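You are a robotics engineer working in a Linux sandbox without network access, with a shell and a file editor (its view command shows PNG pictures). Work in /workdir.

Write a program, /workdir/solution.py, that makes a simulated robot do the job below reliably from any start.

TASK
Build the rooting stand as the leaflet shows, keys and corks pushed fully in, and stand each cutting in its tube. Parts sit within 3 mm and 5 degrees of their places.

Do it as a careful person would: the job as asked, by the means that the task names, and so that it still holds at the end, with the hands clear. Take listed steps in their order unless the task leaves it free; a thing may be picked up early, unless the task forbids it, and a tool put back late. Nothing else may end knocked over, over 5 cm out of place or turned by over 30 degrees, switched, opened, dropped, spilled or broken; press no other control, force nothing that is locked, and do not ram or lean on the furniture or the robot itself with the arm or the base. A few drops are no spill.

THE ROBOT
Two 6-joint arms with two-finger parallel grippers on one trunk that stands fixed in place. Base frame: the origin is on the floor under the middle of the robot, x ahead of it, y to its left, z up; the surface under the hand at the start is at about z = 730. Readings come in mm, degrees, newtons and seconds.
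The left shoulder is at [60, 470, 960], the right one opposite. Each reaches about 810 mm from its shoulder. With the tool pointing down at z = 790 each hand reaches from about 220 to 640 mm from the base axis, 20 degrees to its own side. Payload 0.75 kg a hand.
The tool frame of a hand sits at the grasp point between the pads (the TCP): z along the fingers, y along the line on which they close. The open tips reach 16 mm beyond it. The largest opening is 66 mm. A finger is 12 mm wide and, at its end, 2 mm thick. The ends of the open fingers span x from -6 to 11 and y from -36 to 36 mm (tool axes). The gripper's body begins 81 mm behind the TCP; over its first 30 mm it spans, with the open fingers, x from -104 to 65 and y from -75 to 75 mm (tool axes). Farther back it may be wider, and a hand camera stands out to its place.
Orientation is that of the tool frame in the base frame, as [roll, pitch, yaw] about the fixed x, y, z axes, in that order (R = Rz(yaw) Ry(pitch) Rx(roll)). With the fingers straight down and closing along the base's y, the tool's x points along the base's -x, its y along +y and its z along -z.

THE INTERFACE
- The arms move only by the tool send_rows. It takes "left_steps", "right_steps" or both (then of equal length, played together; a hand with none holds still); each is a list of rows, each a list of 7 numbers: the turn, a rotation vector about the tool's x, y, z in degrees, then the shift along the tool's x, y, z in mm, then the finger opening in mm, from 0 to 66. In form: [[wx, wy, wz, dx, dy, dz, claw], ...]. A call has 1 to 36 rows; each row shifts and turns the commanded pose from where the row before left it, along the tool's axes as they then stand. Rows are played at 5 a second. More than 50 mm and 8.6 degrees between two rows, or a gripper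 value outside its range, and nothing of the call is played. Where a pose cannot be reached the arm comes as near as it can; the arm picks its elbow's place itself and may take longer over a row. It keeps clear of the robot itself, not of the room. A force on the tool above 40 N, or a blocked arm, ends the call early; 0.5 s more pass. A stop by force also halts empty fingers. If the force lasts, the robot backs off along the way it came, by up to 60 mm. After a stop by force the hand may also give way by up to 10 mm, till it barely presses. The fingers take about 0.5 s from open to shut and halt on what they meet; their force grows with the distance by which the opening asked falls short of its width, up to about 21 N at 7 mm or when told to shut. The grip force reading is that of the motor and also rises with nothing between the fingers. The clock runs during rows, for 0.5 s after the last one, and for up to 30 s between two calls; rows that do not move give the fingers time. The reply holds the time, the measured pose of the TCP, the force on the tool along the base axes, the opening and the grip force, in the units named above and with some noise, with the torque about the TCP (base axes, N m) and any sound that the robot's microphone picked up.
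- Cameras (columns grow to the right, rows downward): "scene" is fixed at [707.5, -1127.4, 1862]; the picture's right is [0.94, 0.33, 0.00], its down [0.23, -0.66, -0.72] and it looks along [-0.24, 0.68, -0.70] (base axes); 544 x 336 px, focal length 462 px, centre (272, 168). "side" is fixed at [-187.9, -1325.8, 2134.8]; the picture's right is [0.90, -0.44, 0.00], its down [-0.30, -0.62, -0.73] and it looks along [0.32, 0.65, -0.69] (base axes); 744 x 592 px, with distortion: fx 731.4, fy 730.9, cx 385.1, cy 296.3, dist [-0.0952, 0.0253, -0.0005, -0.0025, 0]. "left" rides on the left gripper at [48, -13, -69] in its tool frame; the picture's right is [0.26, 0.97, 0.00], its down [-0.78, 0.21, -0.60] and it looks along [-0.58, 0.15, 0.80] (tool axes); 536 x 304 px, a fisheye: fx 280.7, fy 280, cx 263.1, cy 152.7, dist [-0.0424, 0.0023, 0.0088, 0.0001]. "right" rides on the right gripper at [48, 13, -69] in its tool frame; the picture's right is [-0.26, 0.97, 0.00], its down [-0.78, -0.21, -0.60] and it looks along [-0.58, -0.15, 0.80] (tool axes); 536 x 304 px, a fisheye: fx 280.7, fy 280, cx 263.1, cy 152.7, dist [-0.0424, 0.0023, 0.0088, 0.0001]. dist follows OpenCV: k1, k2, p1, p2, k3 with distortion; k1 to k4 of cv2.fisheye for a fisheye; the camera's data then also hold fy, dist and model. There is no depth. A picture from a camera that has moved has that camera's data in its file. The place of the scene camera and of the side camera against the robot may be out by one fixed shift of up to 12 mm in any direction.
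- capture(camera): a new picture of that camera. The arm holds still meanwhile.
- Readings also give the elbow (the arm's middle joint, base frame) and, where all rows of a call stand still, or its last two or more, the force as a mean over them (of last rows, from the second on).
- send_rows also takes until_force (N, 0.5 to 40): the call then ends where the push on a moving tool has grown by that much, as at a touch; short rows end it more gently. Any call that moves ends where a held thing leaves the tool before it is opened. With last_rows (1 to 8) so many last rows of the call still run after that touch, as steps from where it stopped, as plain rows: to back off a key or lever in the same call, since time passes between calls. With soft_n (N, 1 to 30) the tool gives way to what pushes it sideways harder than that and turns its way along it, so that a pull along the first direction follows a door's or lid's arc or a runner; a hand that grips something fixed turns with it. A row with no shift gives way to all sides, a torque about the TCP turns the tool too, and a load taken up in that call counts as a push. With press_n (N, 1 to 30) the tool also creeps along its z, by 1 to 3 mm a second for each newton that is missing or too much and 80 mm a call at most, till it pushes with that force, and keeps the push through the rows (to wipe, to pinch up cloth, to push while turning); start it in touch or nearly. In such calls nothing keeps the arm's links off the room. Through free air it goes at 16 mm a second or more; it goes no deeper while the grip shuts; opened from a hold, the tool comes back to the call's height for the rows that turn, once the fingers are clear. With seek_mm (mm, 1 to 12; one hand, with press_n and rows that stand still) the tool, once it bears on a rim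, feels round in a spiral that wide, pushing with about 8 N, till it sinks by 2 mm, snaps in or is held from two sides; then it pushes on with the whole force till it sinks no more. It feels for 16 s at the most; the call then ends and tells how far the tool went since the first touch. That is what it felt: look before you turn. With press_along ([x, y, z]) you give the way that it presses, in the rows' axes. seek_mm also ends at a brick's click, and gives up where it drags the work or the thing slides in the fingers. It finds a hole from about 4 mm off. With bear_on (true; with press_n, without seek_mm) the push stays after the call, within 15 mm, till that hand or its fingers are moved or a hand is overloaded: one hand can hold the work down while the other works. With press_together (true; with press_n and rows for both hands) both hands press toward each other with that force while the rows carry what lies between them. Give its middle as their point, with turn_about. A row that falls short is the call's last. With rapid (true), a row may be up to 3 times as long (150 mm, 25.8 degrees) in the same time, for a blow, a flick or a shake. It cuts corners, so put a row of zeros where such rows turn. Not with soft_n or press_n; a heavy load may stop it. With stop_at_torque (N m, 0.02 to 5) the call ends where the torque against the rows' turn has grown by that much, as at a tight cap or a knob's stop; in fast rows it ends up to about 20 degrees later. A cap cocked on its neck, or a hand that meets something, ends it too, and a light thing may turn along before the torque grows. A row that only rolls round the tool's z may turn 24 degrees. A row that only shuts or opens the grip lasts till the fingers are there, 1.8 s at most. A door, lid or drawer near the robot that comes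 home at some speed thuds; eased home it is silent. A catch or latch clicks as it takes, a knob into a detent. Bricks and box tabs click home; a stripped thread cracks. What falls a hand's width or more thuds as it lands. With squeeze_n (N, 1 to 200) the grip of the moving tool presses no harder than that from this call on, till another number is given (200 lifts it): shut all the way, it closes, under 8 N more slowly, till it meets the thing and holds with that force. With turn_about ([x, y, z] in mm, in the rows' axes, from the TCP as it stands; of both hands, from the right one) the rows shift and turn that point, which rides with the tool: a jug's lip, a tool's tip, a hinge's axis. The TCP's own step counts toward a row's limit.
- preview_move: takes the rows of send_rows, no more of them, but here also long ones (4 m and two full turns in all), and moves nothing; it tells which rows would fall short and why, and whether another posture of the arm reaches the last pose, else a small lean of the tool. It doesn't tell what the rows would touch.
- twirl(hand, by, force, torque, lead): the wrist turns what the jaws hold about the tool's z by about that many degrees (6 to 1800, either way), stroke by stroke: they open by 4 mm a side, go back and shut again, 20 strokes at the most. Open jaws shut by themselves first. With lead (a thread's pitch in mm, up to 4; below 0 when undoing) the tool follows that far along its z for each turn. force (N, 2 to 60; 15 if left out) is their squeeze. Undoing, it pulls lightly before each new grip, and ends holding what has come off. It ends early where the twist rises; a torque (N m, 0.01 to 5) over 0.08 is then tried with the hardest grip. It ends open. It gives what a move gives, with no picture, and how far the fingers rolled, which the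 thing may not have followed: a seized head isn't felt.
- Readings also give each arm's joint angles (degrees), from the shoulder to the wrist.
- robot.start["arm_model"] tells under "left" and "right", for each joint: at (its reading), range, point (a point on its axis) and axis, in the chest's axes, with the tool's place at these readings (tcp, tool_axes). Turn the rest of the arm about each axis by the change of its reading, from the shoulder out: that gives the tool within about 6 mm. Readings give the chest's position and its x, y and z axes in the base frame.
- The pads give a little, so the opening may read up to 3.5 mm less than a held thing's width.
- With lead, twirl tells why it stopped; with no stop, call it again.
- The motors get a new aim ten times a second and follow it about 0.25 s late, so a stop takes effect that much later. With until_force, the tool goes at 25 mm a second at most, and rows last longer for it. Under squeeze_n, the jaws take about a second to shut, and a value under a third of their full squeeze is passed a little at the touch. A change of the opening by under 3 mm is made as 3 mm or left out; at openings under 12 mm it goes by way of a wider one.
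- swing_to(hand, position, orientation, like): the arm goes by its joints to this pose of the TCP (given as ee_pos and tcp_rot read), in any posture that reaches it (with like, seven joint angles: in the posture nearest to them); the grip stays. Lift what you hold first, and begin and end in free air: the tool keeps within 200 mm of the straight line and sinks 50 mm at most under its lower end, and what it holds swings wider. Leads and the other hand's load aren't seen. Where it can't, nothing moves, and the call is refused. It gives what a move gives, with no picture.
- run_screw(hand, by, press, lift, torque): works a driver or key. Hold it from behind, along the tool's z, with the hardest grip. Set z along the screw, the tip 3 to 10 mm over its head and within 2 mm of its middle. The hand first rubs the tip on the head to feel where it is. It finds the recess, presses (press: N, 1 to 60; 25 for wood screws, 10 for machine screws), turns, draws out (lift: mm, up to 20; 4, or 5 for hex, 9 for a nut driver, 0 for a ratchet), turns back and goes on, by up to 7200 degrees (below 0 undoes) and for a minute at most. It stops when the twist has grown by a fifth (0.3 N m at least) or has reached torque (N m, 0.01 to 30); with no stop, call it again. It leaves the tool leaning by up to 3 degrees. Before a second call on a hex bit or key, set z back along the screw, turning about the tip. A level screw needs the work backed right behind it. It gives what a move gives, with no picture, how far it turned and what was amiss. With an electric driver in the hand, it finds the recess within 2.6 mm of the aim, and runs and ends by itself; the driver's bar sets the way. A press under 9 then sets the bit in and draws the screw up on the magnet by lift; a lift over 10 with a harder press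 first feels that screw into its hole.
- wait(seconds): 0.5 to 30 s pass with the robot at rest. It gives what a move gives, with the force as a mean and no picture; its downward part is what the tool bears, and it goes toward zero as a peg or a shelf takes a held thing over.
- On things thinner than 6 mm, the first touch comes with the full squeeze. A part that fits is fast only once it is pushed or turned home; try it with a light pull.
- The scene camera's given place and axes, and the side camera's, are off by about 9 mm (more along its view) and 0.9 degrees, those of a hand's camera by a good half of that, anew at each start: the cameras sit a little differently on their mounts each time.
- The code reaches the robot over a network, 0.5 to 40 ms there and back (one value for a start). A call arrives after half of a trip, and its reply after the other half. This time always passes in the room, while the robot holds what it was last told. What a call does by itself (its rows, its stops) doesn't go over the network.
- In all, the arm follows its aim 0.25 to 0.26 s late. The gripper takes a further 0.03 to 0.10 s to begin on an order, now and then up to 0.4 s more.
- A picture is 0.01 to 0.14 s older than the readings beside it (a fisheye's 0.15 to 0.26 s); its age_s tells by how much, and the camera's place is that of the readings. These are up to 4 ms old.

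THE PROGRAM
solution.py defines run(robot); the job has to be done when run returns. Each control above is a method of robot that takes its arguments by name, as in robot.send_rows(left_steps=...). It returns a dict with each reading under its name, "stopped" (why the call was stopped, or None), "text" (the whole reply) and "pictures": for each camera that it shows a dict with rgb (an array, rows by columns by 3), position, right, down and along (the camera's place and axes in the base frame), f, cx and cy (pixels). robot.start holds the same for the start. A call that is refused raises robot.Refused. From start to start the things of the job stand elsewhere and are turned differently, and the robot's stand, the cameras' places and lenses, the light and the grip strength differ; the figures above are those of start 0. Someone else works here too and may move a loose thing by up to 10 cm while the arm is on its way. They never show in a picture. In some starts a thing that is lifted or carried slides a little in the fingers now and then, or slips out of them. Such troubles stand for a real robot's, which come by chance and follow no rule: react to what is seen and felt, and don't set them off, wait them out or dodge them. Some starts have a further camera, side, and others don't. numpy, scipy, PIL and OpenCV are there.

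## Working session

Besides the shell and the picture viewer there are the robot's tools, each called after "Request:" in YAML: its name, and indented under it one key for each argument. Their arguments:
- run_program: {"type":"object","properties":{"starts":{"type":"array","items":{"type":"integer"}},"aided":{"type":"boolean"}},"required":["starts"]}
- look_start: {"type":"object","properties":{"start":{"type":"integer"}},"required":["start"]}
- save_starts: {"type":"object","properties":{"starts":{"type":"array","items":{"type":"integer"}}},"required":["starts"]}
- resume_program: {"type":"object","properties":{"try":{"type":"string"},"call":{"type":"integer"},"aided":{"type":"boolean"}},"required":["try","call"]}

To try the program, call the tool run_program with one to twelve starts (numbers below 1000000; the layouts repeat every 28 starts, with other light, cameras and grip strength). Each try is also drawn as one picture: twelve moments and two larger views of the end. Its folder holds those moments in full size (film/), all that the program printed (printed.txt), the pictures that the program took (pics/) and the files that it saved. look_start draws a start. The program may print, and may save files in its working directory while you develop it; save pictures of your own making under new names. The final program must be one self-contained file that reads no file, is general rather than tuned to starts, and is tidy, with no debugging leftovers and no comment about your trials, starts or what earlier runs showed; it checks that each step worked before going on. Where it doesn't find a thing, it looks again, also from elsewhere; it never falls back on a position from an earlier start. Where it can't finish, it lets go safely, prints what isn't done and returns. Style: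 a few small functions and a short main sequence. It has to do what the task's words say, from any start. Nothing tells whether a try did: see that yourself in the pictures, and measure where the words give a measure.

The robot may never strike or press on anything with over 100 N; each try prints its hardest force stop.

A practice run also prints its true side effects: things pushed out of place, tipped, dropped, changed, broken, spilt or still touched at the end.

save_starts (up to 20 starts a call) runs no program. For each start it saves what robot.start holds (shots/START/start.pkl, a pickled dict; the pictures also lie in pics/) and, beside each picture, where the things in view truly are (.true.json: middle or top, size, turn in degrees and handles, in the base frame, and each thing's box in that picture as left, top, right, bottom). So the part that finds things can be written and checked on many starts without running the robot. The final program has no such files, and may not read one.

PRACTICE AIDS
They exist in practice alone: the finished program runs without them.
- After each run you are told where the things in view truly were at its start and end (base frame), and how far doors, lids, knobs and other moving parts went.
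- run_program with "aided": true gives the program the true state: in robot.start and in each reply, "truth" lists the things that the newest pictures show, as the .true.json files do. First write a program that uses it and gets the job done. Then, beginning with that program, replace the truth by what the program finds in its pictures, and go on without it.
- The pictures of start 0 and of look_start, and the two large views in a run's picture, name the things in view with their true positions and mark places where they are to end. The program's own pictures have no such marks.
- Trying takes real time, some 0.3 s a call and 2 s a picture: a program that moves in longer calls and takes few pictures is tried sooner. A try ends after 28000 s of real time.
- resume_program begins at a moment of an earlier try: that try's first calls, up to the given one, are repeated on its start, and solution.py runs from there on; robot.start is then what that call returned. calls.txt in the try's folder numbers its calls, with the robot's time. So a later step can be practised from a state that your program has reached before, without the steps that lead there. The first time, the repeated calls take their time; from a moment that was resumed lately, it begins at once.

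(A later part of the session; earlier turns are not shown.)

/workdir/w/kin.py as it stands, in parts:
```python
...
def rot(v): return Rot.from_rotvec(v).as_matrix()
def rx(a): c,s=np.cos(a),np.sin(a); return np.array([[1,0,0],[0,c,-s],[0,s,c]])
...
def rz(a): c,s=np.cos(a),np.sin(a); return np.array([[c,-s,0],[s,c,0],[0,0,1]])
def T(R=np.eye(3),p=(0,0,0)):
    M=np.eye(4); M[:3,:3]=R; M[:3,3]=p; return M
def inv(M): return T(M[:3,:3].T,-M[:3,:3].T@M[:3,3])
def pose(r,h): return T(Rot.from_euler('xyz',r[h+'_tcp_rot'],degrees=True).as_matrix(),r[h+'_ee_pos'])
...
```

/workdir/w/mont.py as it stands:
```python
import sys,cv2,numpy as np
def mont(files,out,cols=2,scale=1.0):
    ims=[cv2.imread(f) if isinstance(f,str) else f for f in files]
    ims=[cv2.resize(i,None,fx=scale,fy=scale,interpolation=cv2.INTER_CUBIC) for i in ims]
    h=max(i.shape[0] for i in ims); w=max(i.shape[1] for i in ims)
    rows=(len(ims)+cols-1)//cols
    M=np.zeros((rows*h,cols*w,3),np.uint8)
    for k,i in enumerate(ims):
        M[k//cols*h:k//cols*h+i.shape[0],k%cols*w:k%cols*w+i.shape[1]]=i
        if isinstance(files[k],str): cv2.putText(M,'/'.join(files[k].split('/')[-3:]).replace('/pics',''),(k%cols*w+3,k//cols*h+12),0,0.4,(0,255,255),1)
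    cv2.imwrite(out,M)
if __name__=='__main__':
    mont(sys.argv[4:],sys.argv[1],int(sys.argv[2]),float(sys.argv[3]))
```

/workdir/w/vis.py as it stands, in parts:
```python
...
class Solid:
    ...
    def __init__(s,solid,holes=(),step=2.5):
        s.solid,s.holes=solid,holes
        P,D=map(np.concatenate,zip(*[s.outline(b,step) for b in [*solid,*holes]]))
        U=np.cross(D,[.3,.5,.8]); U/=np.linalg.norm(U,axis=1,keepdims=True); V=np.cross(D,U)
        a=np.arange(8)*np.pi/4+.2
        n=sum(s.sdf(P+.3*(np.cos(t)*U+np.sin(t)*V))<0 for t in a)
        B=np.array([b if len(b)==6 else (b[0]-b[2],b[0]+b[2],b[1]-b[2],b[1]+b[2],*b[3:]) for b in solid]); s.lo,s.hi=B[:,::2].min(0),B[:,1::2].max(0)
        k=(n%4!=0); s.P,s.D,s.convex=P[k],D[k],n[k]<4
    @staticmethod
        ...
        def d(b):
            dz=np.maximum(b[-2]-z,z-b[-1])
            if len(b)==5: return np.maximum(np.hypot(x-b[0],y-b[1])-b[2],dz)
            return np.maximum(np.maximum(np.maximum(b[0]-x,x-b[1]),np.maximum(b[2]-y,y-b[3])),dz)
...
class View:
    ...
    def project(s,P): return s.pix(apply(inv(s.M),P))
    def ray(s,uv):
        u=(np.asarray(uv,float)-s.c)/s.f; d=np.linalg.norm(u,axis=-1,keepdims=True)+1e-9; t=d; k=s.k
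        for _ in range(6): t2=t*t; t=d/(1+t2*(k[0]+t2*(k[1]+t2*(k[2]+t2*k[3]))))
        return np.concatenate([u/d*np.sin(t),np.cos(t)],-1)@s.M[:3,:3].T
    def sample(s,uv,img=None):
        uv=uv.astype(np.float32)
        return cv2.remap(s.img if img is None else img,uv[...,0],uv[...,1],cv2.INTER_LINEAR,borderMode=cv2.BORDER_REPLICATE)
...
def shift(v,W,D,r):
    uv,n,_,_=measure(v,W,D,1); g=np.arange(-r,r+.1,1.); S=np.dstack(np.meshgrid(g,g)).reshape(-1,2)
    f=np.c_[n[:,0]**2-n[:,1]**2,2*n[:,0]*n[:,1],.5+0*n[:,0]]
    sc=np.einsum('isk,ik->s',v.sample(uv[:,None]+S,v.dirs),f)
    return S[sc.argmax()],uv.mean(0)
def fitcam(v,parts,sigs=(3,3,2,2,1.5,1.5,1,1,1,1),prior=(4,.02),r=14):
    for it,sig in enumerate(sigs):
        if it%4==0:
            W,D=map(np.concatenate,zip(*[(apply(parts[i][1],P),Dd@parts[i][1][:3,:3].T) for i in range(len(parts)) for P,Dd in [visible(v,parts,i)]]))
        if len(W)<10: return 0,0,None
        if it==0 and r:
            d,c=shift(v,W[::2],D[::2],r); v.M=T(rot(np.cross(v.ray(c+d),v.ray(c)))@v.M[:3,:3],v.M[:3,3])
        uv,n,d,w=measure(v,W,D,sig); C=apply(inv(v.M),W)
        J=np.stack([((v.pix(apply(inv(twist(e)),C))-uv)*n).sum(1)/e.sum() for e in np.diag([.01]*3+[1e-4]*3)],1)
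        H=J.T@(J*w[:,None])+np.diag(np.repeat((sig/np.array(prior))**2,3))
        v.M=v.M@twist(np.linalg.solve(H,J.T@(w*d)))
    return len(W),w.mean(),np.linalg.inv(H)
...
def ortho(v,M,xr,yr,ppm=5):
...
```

View /workdir/w/a.png

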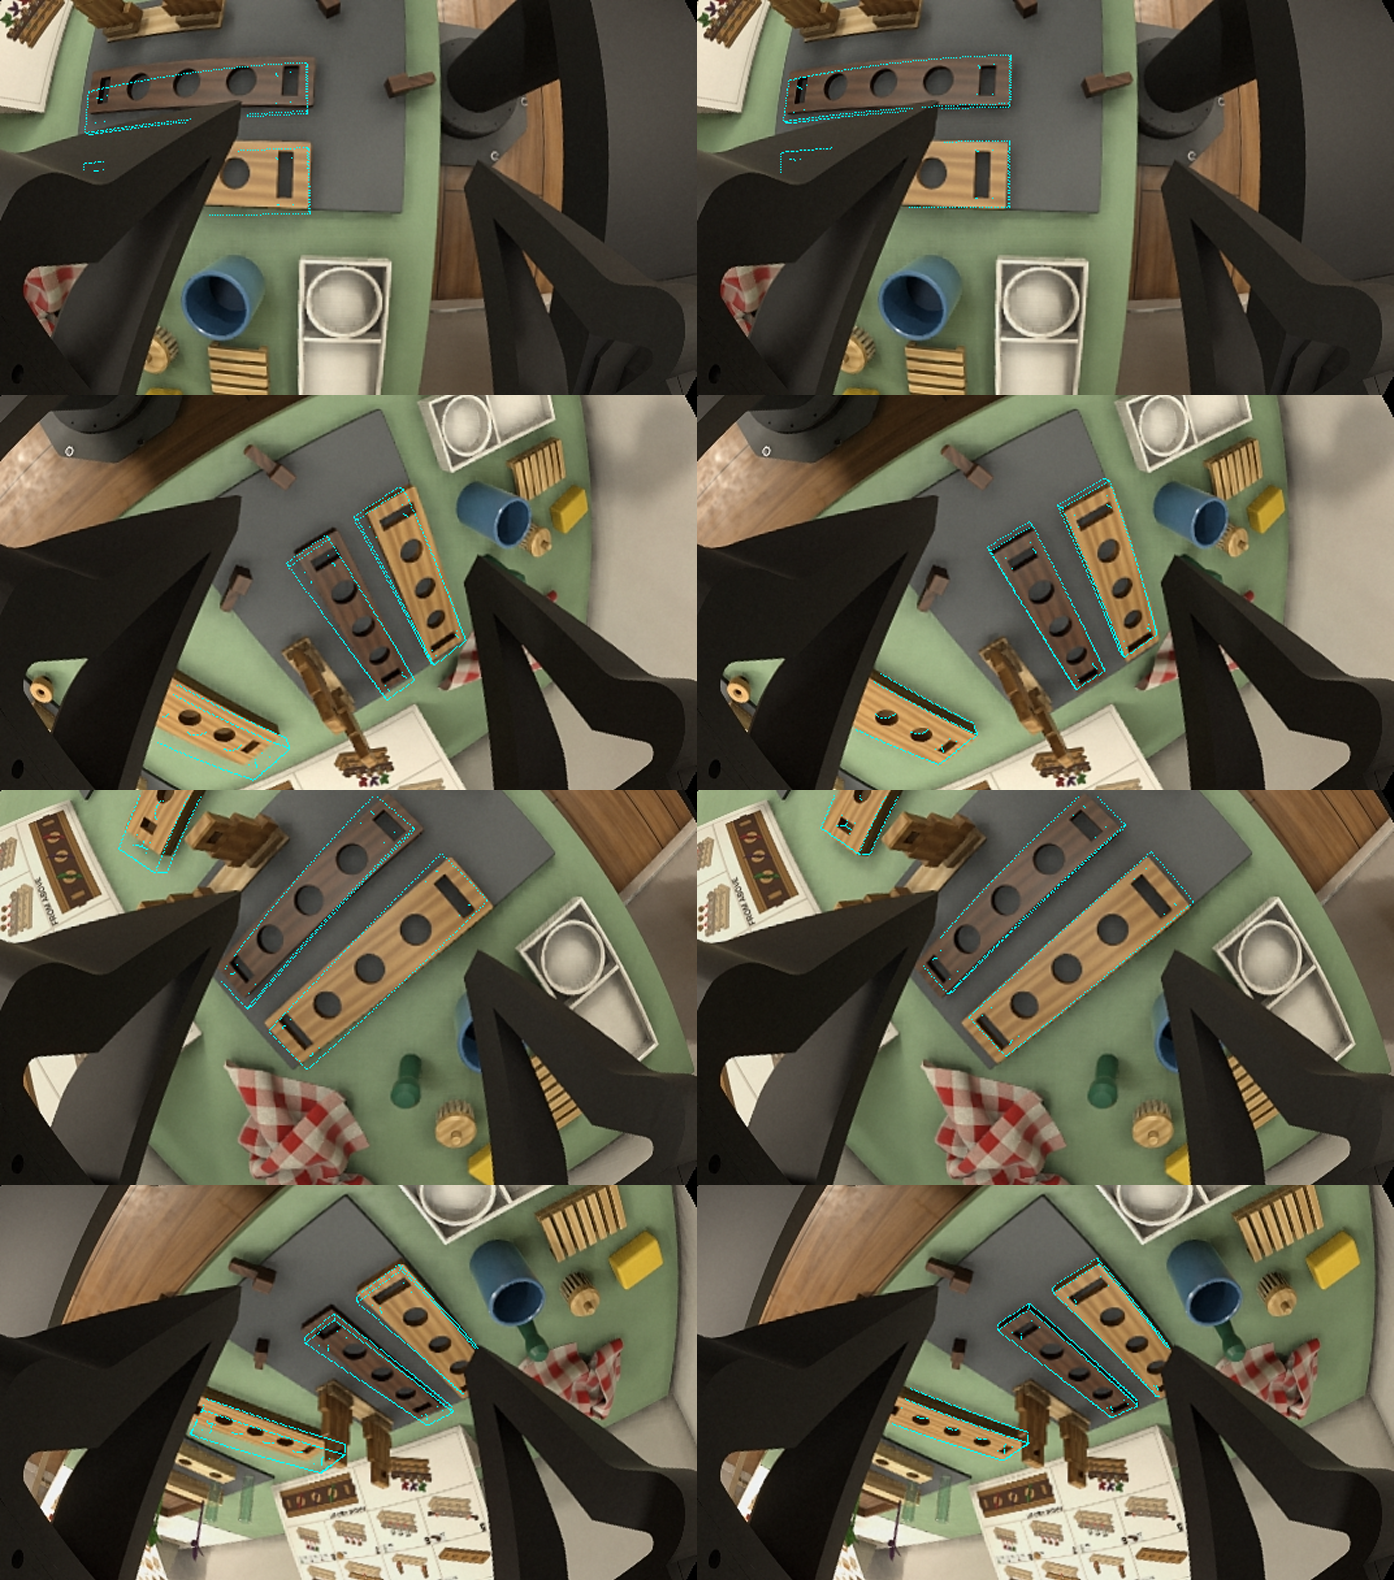

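```bash
cd /workdir; python3 - <<'E'
s=open('w/vis.py').read()
l="        B=np.array([b if len(b)==6 else (b[0]-b[2],b[0]+b[2],b[1]-b[2],b[1]+b[2],*b[3:]) for b in solid]); s.lo,s.hi=B[:,::2].min(0),B[:,1::2].max(0)\n"
s=s.replace(l,"").replace("        s.solid,s.holes=solid,holes\n","        s.solid,s.holes=solid,holes\n"+l)
s=s.replace("        U=np.cross(D,[.3","        P=np.clip(P,s.lo,s.hi)\n        U=np.cross(D,[.3")
s=s.replace("""    sc=np.einsum('isk,ik->s',v.sample(uv[:,None]+S,v.dirs),f)
    return S[sc.argmax()],uv.mean(0)""","""    sc=np.einsum('isk,ik->s',v.sample(uv[:,None]+S,v.dirs),f)
    return sc.max(),S[sc.argmax()],uv.mean(0)""")
s=s.replace("""            d,c=shift(v,W[::2],D[::2],r); v.M=T(rot(np.cross(v.ray(c+d),v.ray(c)))@v.M[:3,:3],v.M[:3,3])""","""            best=[];M0=v.M; ax=W.mean(0)-M0[:3,3]; ax/=np.linalg.norm(ax)
            for a in np.arange(-2,3)*(r>10)*.04:
                v.M=T(rot(ax*a)@M0[:3,:3],M0[:3,3]); sc,d,c=shift(v,W[::3],D[::3],r); best.append((sc,T(rot(np.cross(v.ray(c+d),v.ray(c)))@v.M[:3,:3],v.M[:3,3])))
            v.M=max(best,key=lambda b:b[0])[1]""").replace("r=14)","r=22)")
open('w/vis.py','w').write(s)
E
python3 w/an4.py
```

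```text
11.60555124282837
13.066802501678467
005_start0 left 0 32 mad [1.25 1.32 0.93 0.32 0.29 0.25] cost 164.0 bad 0
005_start0 left 1 32 mad [0.46 0.62 0.28 0.11 0.08 0.02] cost 29.0 bad 0
005_start0 left 2 32 mad [0.37 0.62 0.28 0.12 0.07 0.04] cost 28.0 bad 0
     [ 1.27  2.12  3.2  -0.51  0.16  0.09 -0.12  0.1  -0.05  0.51 -0.61 -0.3  -0.    0.03 -0.01  0.03 -0.01 -0.57 -0.    0.   -0.    0.    0.    0.   -2.4  -0.03]
005_start0 left 3 32 mad [0.35 0.64 0.32 0.13 0.08 0.03] cost 28.0 bad 0
     [ 1.26  2.14  3.19 -0.51  0.16  0.09 -0.12  0.09  0.08  0.52 -0.62 -0.3   0.    0.03 -0.13  0.03  0.   -0.34 -0.01 -0.01 -0.01  0.    0.   -0.02 -2.43 -0.03]
005_start0 right 0 32 mad [2.72 3.95 1.67 0.7  0.53 0.29] cost 121.0 bad 17
005_start0 right 1 32 mad [1.82 3.87 1.74 0.55 0.33 0.14] cost 59.0 bad 13
005_start0 right 2 32 mad [1.78 3.88 1.8  0.47 0.34 0.15] cost 55.0 bad 13
     [ 6.7  -2.02 -1.89 -0.09 -0.3  -0.52 -0.48  0.15 -0.02  0.85 -0.25 -3.04 -0.    0.07  0.07 -0.27 -0.19 -0.1   0.   -0.    0.   -0.    0.   -0.    0.19 -0.02]
005_start0 right 3 32 mad [1.73 3.85 1.66 0.47 0.31 0.11] cost 54.0 bad 13
     [ 6.79 -2.09 -1.66 -0.07 -0.3  -0.51 -0.48  0.04 -0.06  0.84 -0.22 -3.05  0.    0.12  0.09 -0.34 -0.17  0.21  0.01 -0.03 -0.03 -0.03 -0.03 -0.01  0.18 -0.02]
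005_start5 left 0 32 mad [1.02 3.22 1.29 0.73 0.41 0.25] cost 421.0 bad 11
005_start5 left 1 32 mad [1.04 1.2  0.35 0.14 0.18 0.09] cost 106.0 bad 0
005_start5 left 2 32 mad [1.04 0.97 0.38 0.17 0.15 0.04] cost 95.0 bad 0
     [-3.33  0.18  2.23  0.03 -0.18 -0.3  -0.42 -0.78 -1.18 -0.2  -1.57 -3.94 -0.    0.27  1.26  0.28 -0.08  0.1  -0.    0.    0.    0.    0.    0.   -3.06  2.34]
005_start5 left 3 32 mad [1.   0.85 0.37 0.16 0.18 0.05] cost 93.0 bad 0
     [-3.32  0.17  2.27  0.03 -0.17 -0.3  -0.42 -0.93 -1.37 -0.21 -1.57 -3.94 -0.    0.36  1.47  0.29 -0.12  0.24  0.02 -0.03  0.01  0.02 -0.01 -0.02 -2.85  2.28]
005_start5 right 0 32 mad [3.21 3.08 1.98 0.65 0.49 0.41] cost 286.0 bad 13
005_start5 right 1 32 mad [1.5  1.95 1.21 0.27 0.16 0.09] cost 79.0 bad 5
005_start5 right 2 32 mad [1.5  1.75 1.13 0.23 0.16 0.09] cost 76.0 bad 6
     [ -3.8    2.35 -10.39   0.03   0.04   0.07   0.29   0.51   0.1   -0.44  -1.8    0.12  -0.     0.05  -0.51  -0.1   -0.19  -0.17  -0.    -0.     0.    -0.     0.    -0.
  -6.3    1.39]
005_start5 right 3 32 mad [1.41 1.81 1.11 0.23 0.16 0.09] cost 74.0 bad 6
     [ -3.79   2.44 -10.46   0.05   0.06   0.08   0.3    0.38  -0.02  -0.46  -1.82   0.13   0.     0.14  -0.4   -0.18  -0.21  -0.06  -0.02  -0.05  -0.03  -0.05  -0.02   0.01
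  -6.29   1.32]
```

```bash
cd /workdir
python3 - <<'E'
import sys,pickle; sys.path.insert(0,'/workdir/w')
from mont import mont
import cv2,numpy as np
L=pickle.load(open('/workdir/runs/006_start21/log.pkl','rb'))
ims=[]
F=[r for r in L if r['kind']=='cap' and r['tag']=='fing']
for i in(0,1,4,5,10,11):
    r=F[i]; im=r['pictures'][r['hand']]['rgb'][...,::-1]; im=(255*(im/255.)**.55).astype(np.uint8); im=cv2.resize(im,None,fx=1.6,fy=1.6,interpolation=cv2.INTER_CUBIC)
    for x in range(0,536,50): cv2.putText(im,str(x),(int(x*1.6),10),0,.35,(255,255,0)); cv2.line(im,(int(x*1.6),0),(int(x*1.6),15),(255,255,0))
    for y in range(50,304,50): cv2.putText(im,str(y),(8,int(y*1.6)),0,.35,(255,255,0)); cv2.line(im,(0,int(y*1.6)),(10,int(y*1.6)),(255,255,0))
    ims.append(im)
mont(ims,'/workdir/w/a.png',2)
E
```

```text
(no output)
```

View /workdir/w/a.png

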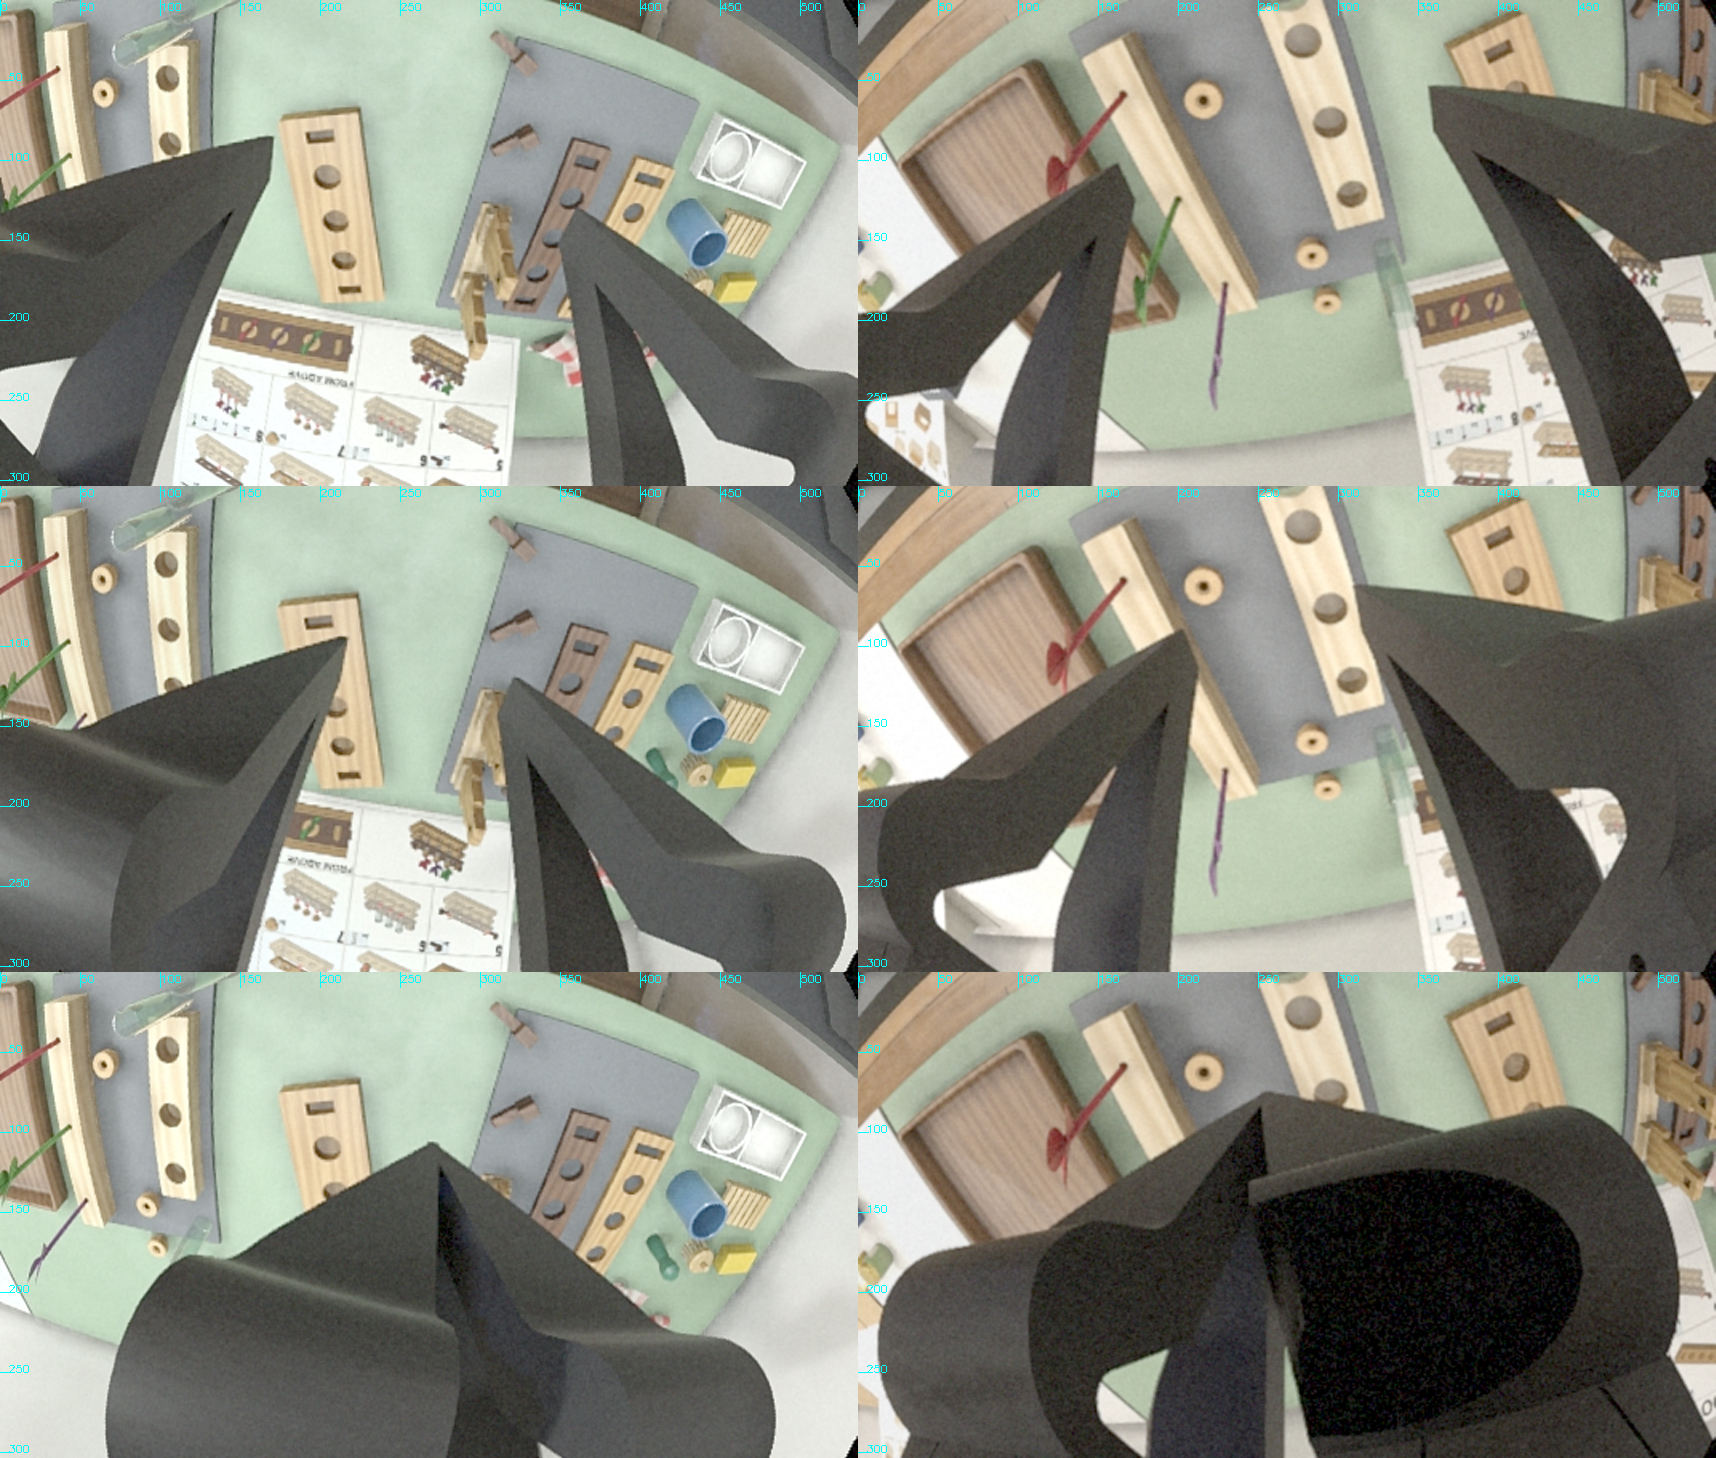

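```bash
cd /workdir; cat > w/an6.py <<'E'
import sys,pickle; sys.path.insert(0,'/workdir/w')
from vis import *
from scipy.optimize import least_squares
np.set_printoptions(precision=1,suppress=True,linewidth=170)
L=pickle.load(open('/workdir/runs/006_start21/log.pkl','rb'))
F=[r for r in L if r['kind']=='cap' and r['tag']=='fing']
def cam(r):
    v=View(r['pictures'][r['hand']]); v.M=inv(pose(r,r['hand']))@v.M; return v
v=cam(F[0]); print(v.M[:3,3])
obs={'a':[(-33,(272/1.6,136/1.6)),(33,(577/1.6,207/1.6)),(-17.5,(346/1.6,(637-486)/1.6)),(17.5,(516/1.6,(678-486)/1.6))],
 'b':[(-33,(271/1.6,178/1.6)),(33,(559/1.6,240/1.6)),(17.5,(499/1.6,(708-486)/1.6))],
 'notch':[(-33,(233/1.6,207/1.6)),(33,(596/1.6,283/1.6)),(17.5,(528/1.6,(757-486)/1.6))],
 'knee':[(33,(718/1.6,440/1.6)),(17.5,(640/1.6,(925-486)/1.6))]}
for k,o in obs.items():
    s=least_squares(lambda p:np.concatenate([v.project(p+[0,y,0])-uv for y,uv in o]),[0,0,0.]); print(k,s.x,s.fun)
    if k=='b': off=s.x[1]
def hit(uv,y): d=v.ray(np.array(uv)/1.6); return v.M[:3,3]+d*(y+off-v.M[1,3])/d[1]
print('long',[hit(u,-33) for u in((220,290),(185,380),(152,485))],[hit(u,33) for u in((572,300),(585,380),(593,485))])
print('front inner',[hit(u,-33) for u in((200,186),(150,222),(80,260),(30,255))],[hit(u,17.5) for u in((580,750-486),(620,810-486),(665,868-486),(720,885-486),(760,900-486),(772,940-486))])
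# other-hand views
from mont import mont
G=[r for r in L if r['kind']=='cap' and r['tag']=='grip']; ims=[]
for r,A in zip(G,(rx(np.pi/2),rz(np.pi/2)@rx(np.pi/2))):
    w=View(r['pictures']['left']); w.rgb=(255*(w.rgb/255.)**.55).astype(np.uint8); ims.append(ortho(w,pose(r,'right')@T(A),(-130,130),(-220,40),3))
mont(ims,'w/a.png',2)
E
python3 w/an6.py
```

```text
[ 47.6 -12.4 -70.7]
a [8.6 0.5 8.8] [-0.1  0.   0.7  0.7  0.5  0.  -1.  -0.8]
b [-1.4  0.9 10.6] [ 0.3 -1.6  0.1 -0.3 -0.4  1.9]
notch [  4.8   0.3 -12.2] [ 0.3  0.3  1.5  0.9 -1.6 -1.1]
knee [ 10.3   7.  -49.1] [-0.2 -1.9  0.   1.6]
long [array([ -5.4, -32.1, -21.3]), array([ -6.8, -32.1, -38.8]), array([ -8.1, -32.1, -55.4])] [array([-4.5, 33.9, -6.6]), array([ -8.1,  33.9, -24.8]), array([-13.1,  33.9, -44.5])]
front inner [array([ 18. , -32.1, -27.3]), array([ 21.4, -32.1, -40. ]), array([ 25.9, -32.1, -51.3]), array([ 30.1, -32.1, -55.9])] [array([ 17.1,  18.4, -25.1]), array([ 19.5,  18.4, -38.9]), array([ 22.4,  18.4, -49.4]), array([ 27.4,  18.4, -55.3]), array([ 30.4,  18.4, -59. ]), array([ 29.9,  18.4, -62.5])]
```

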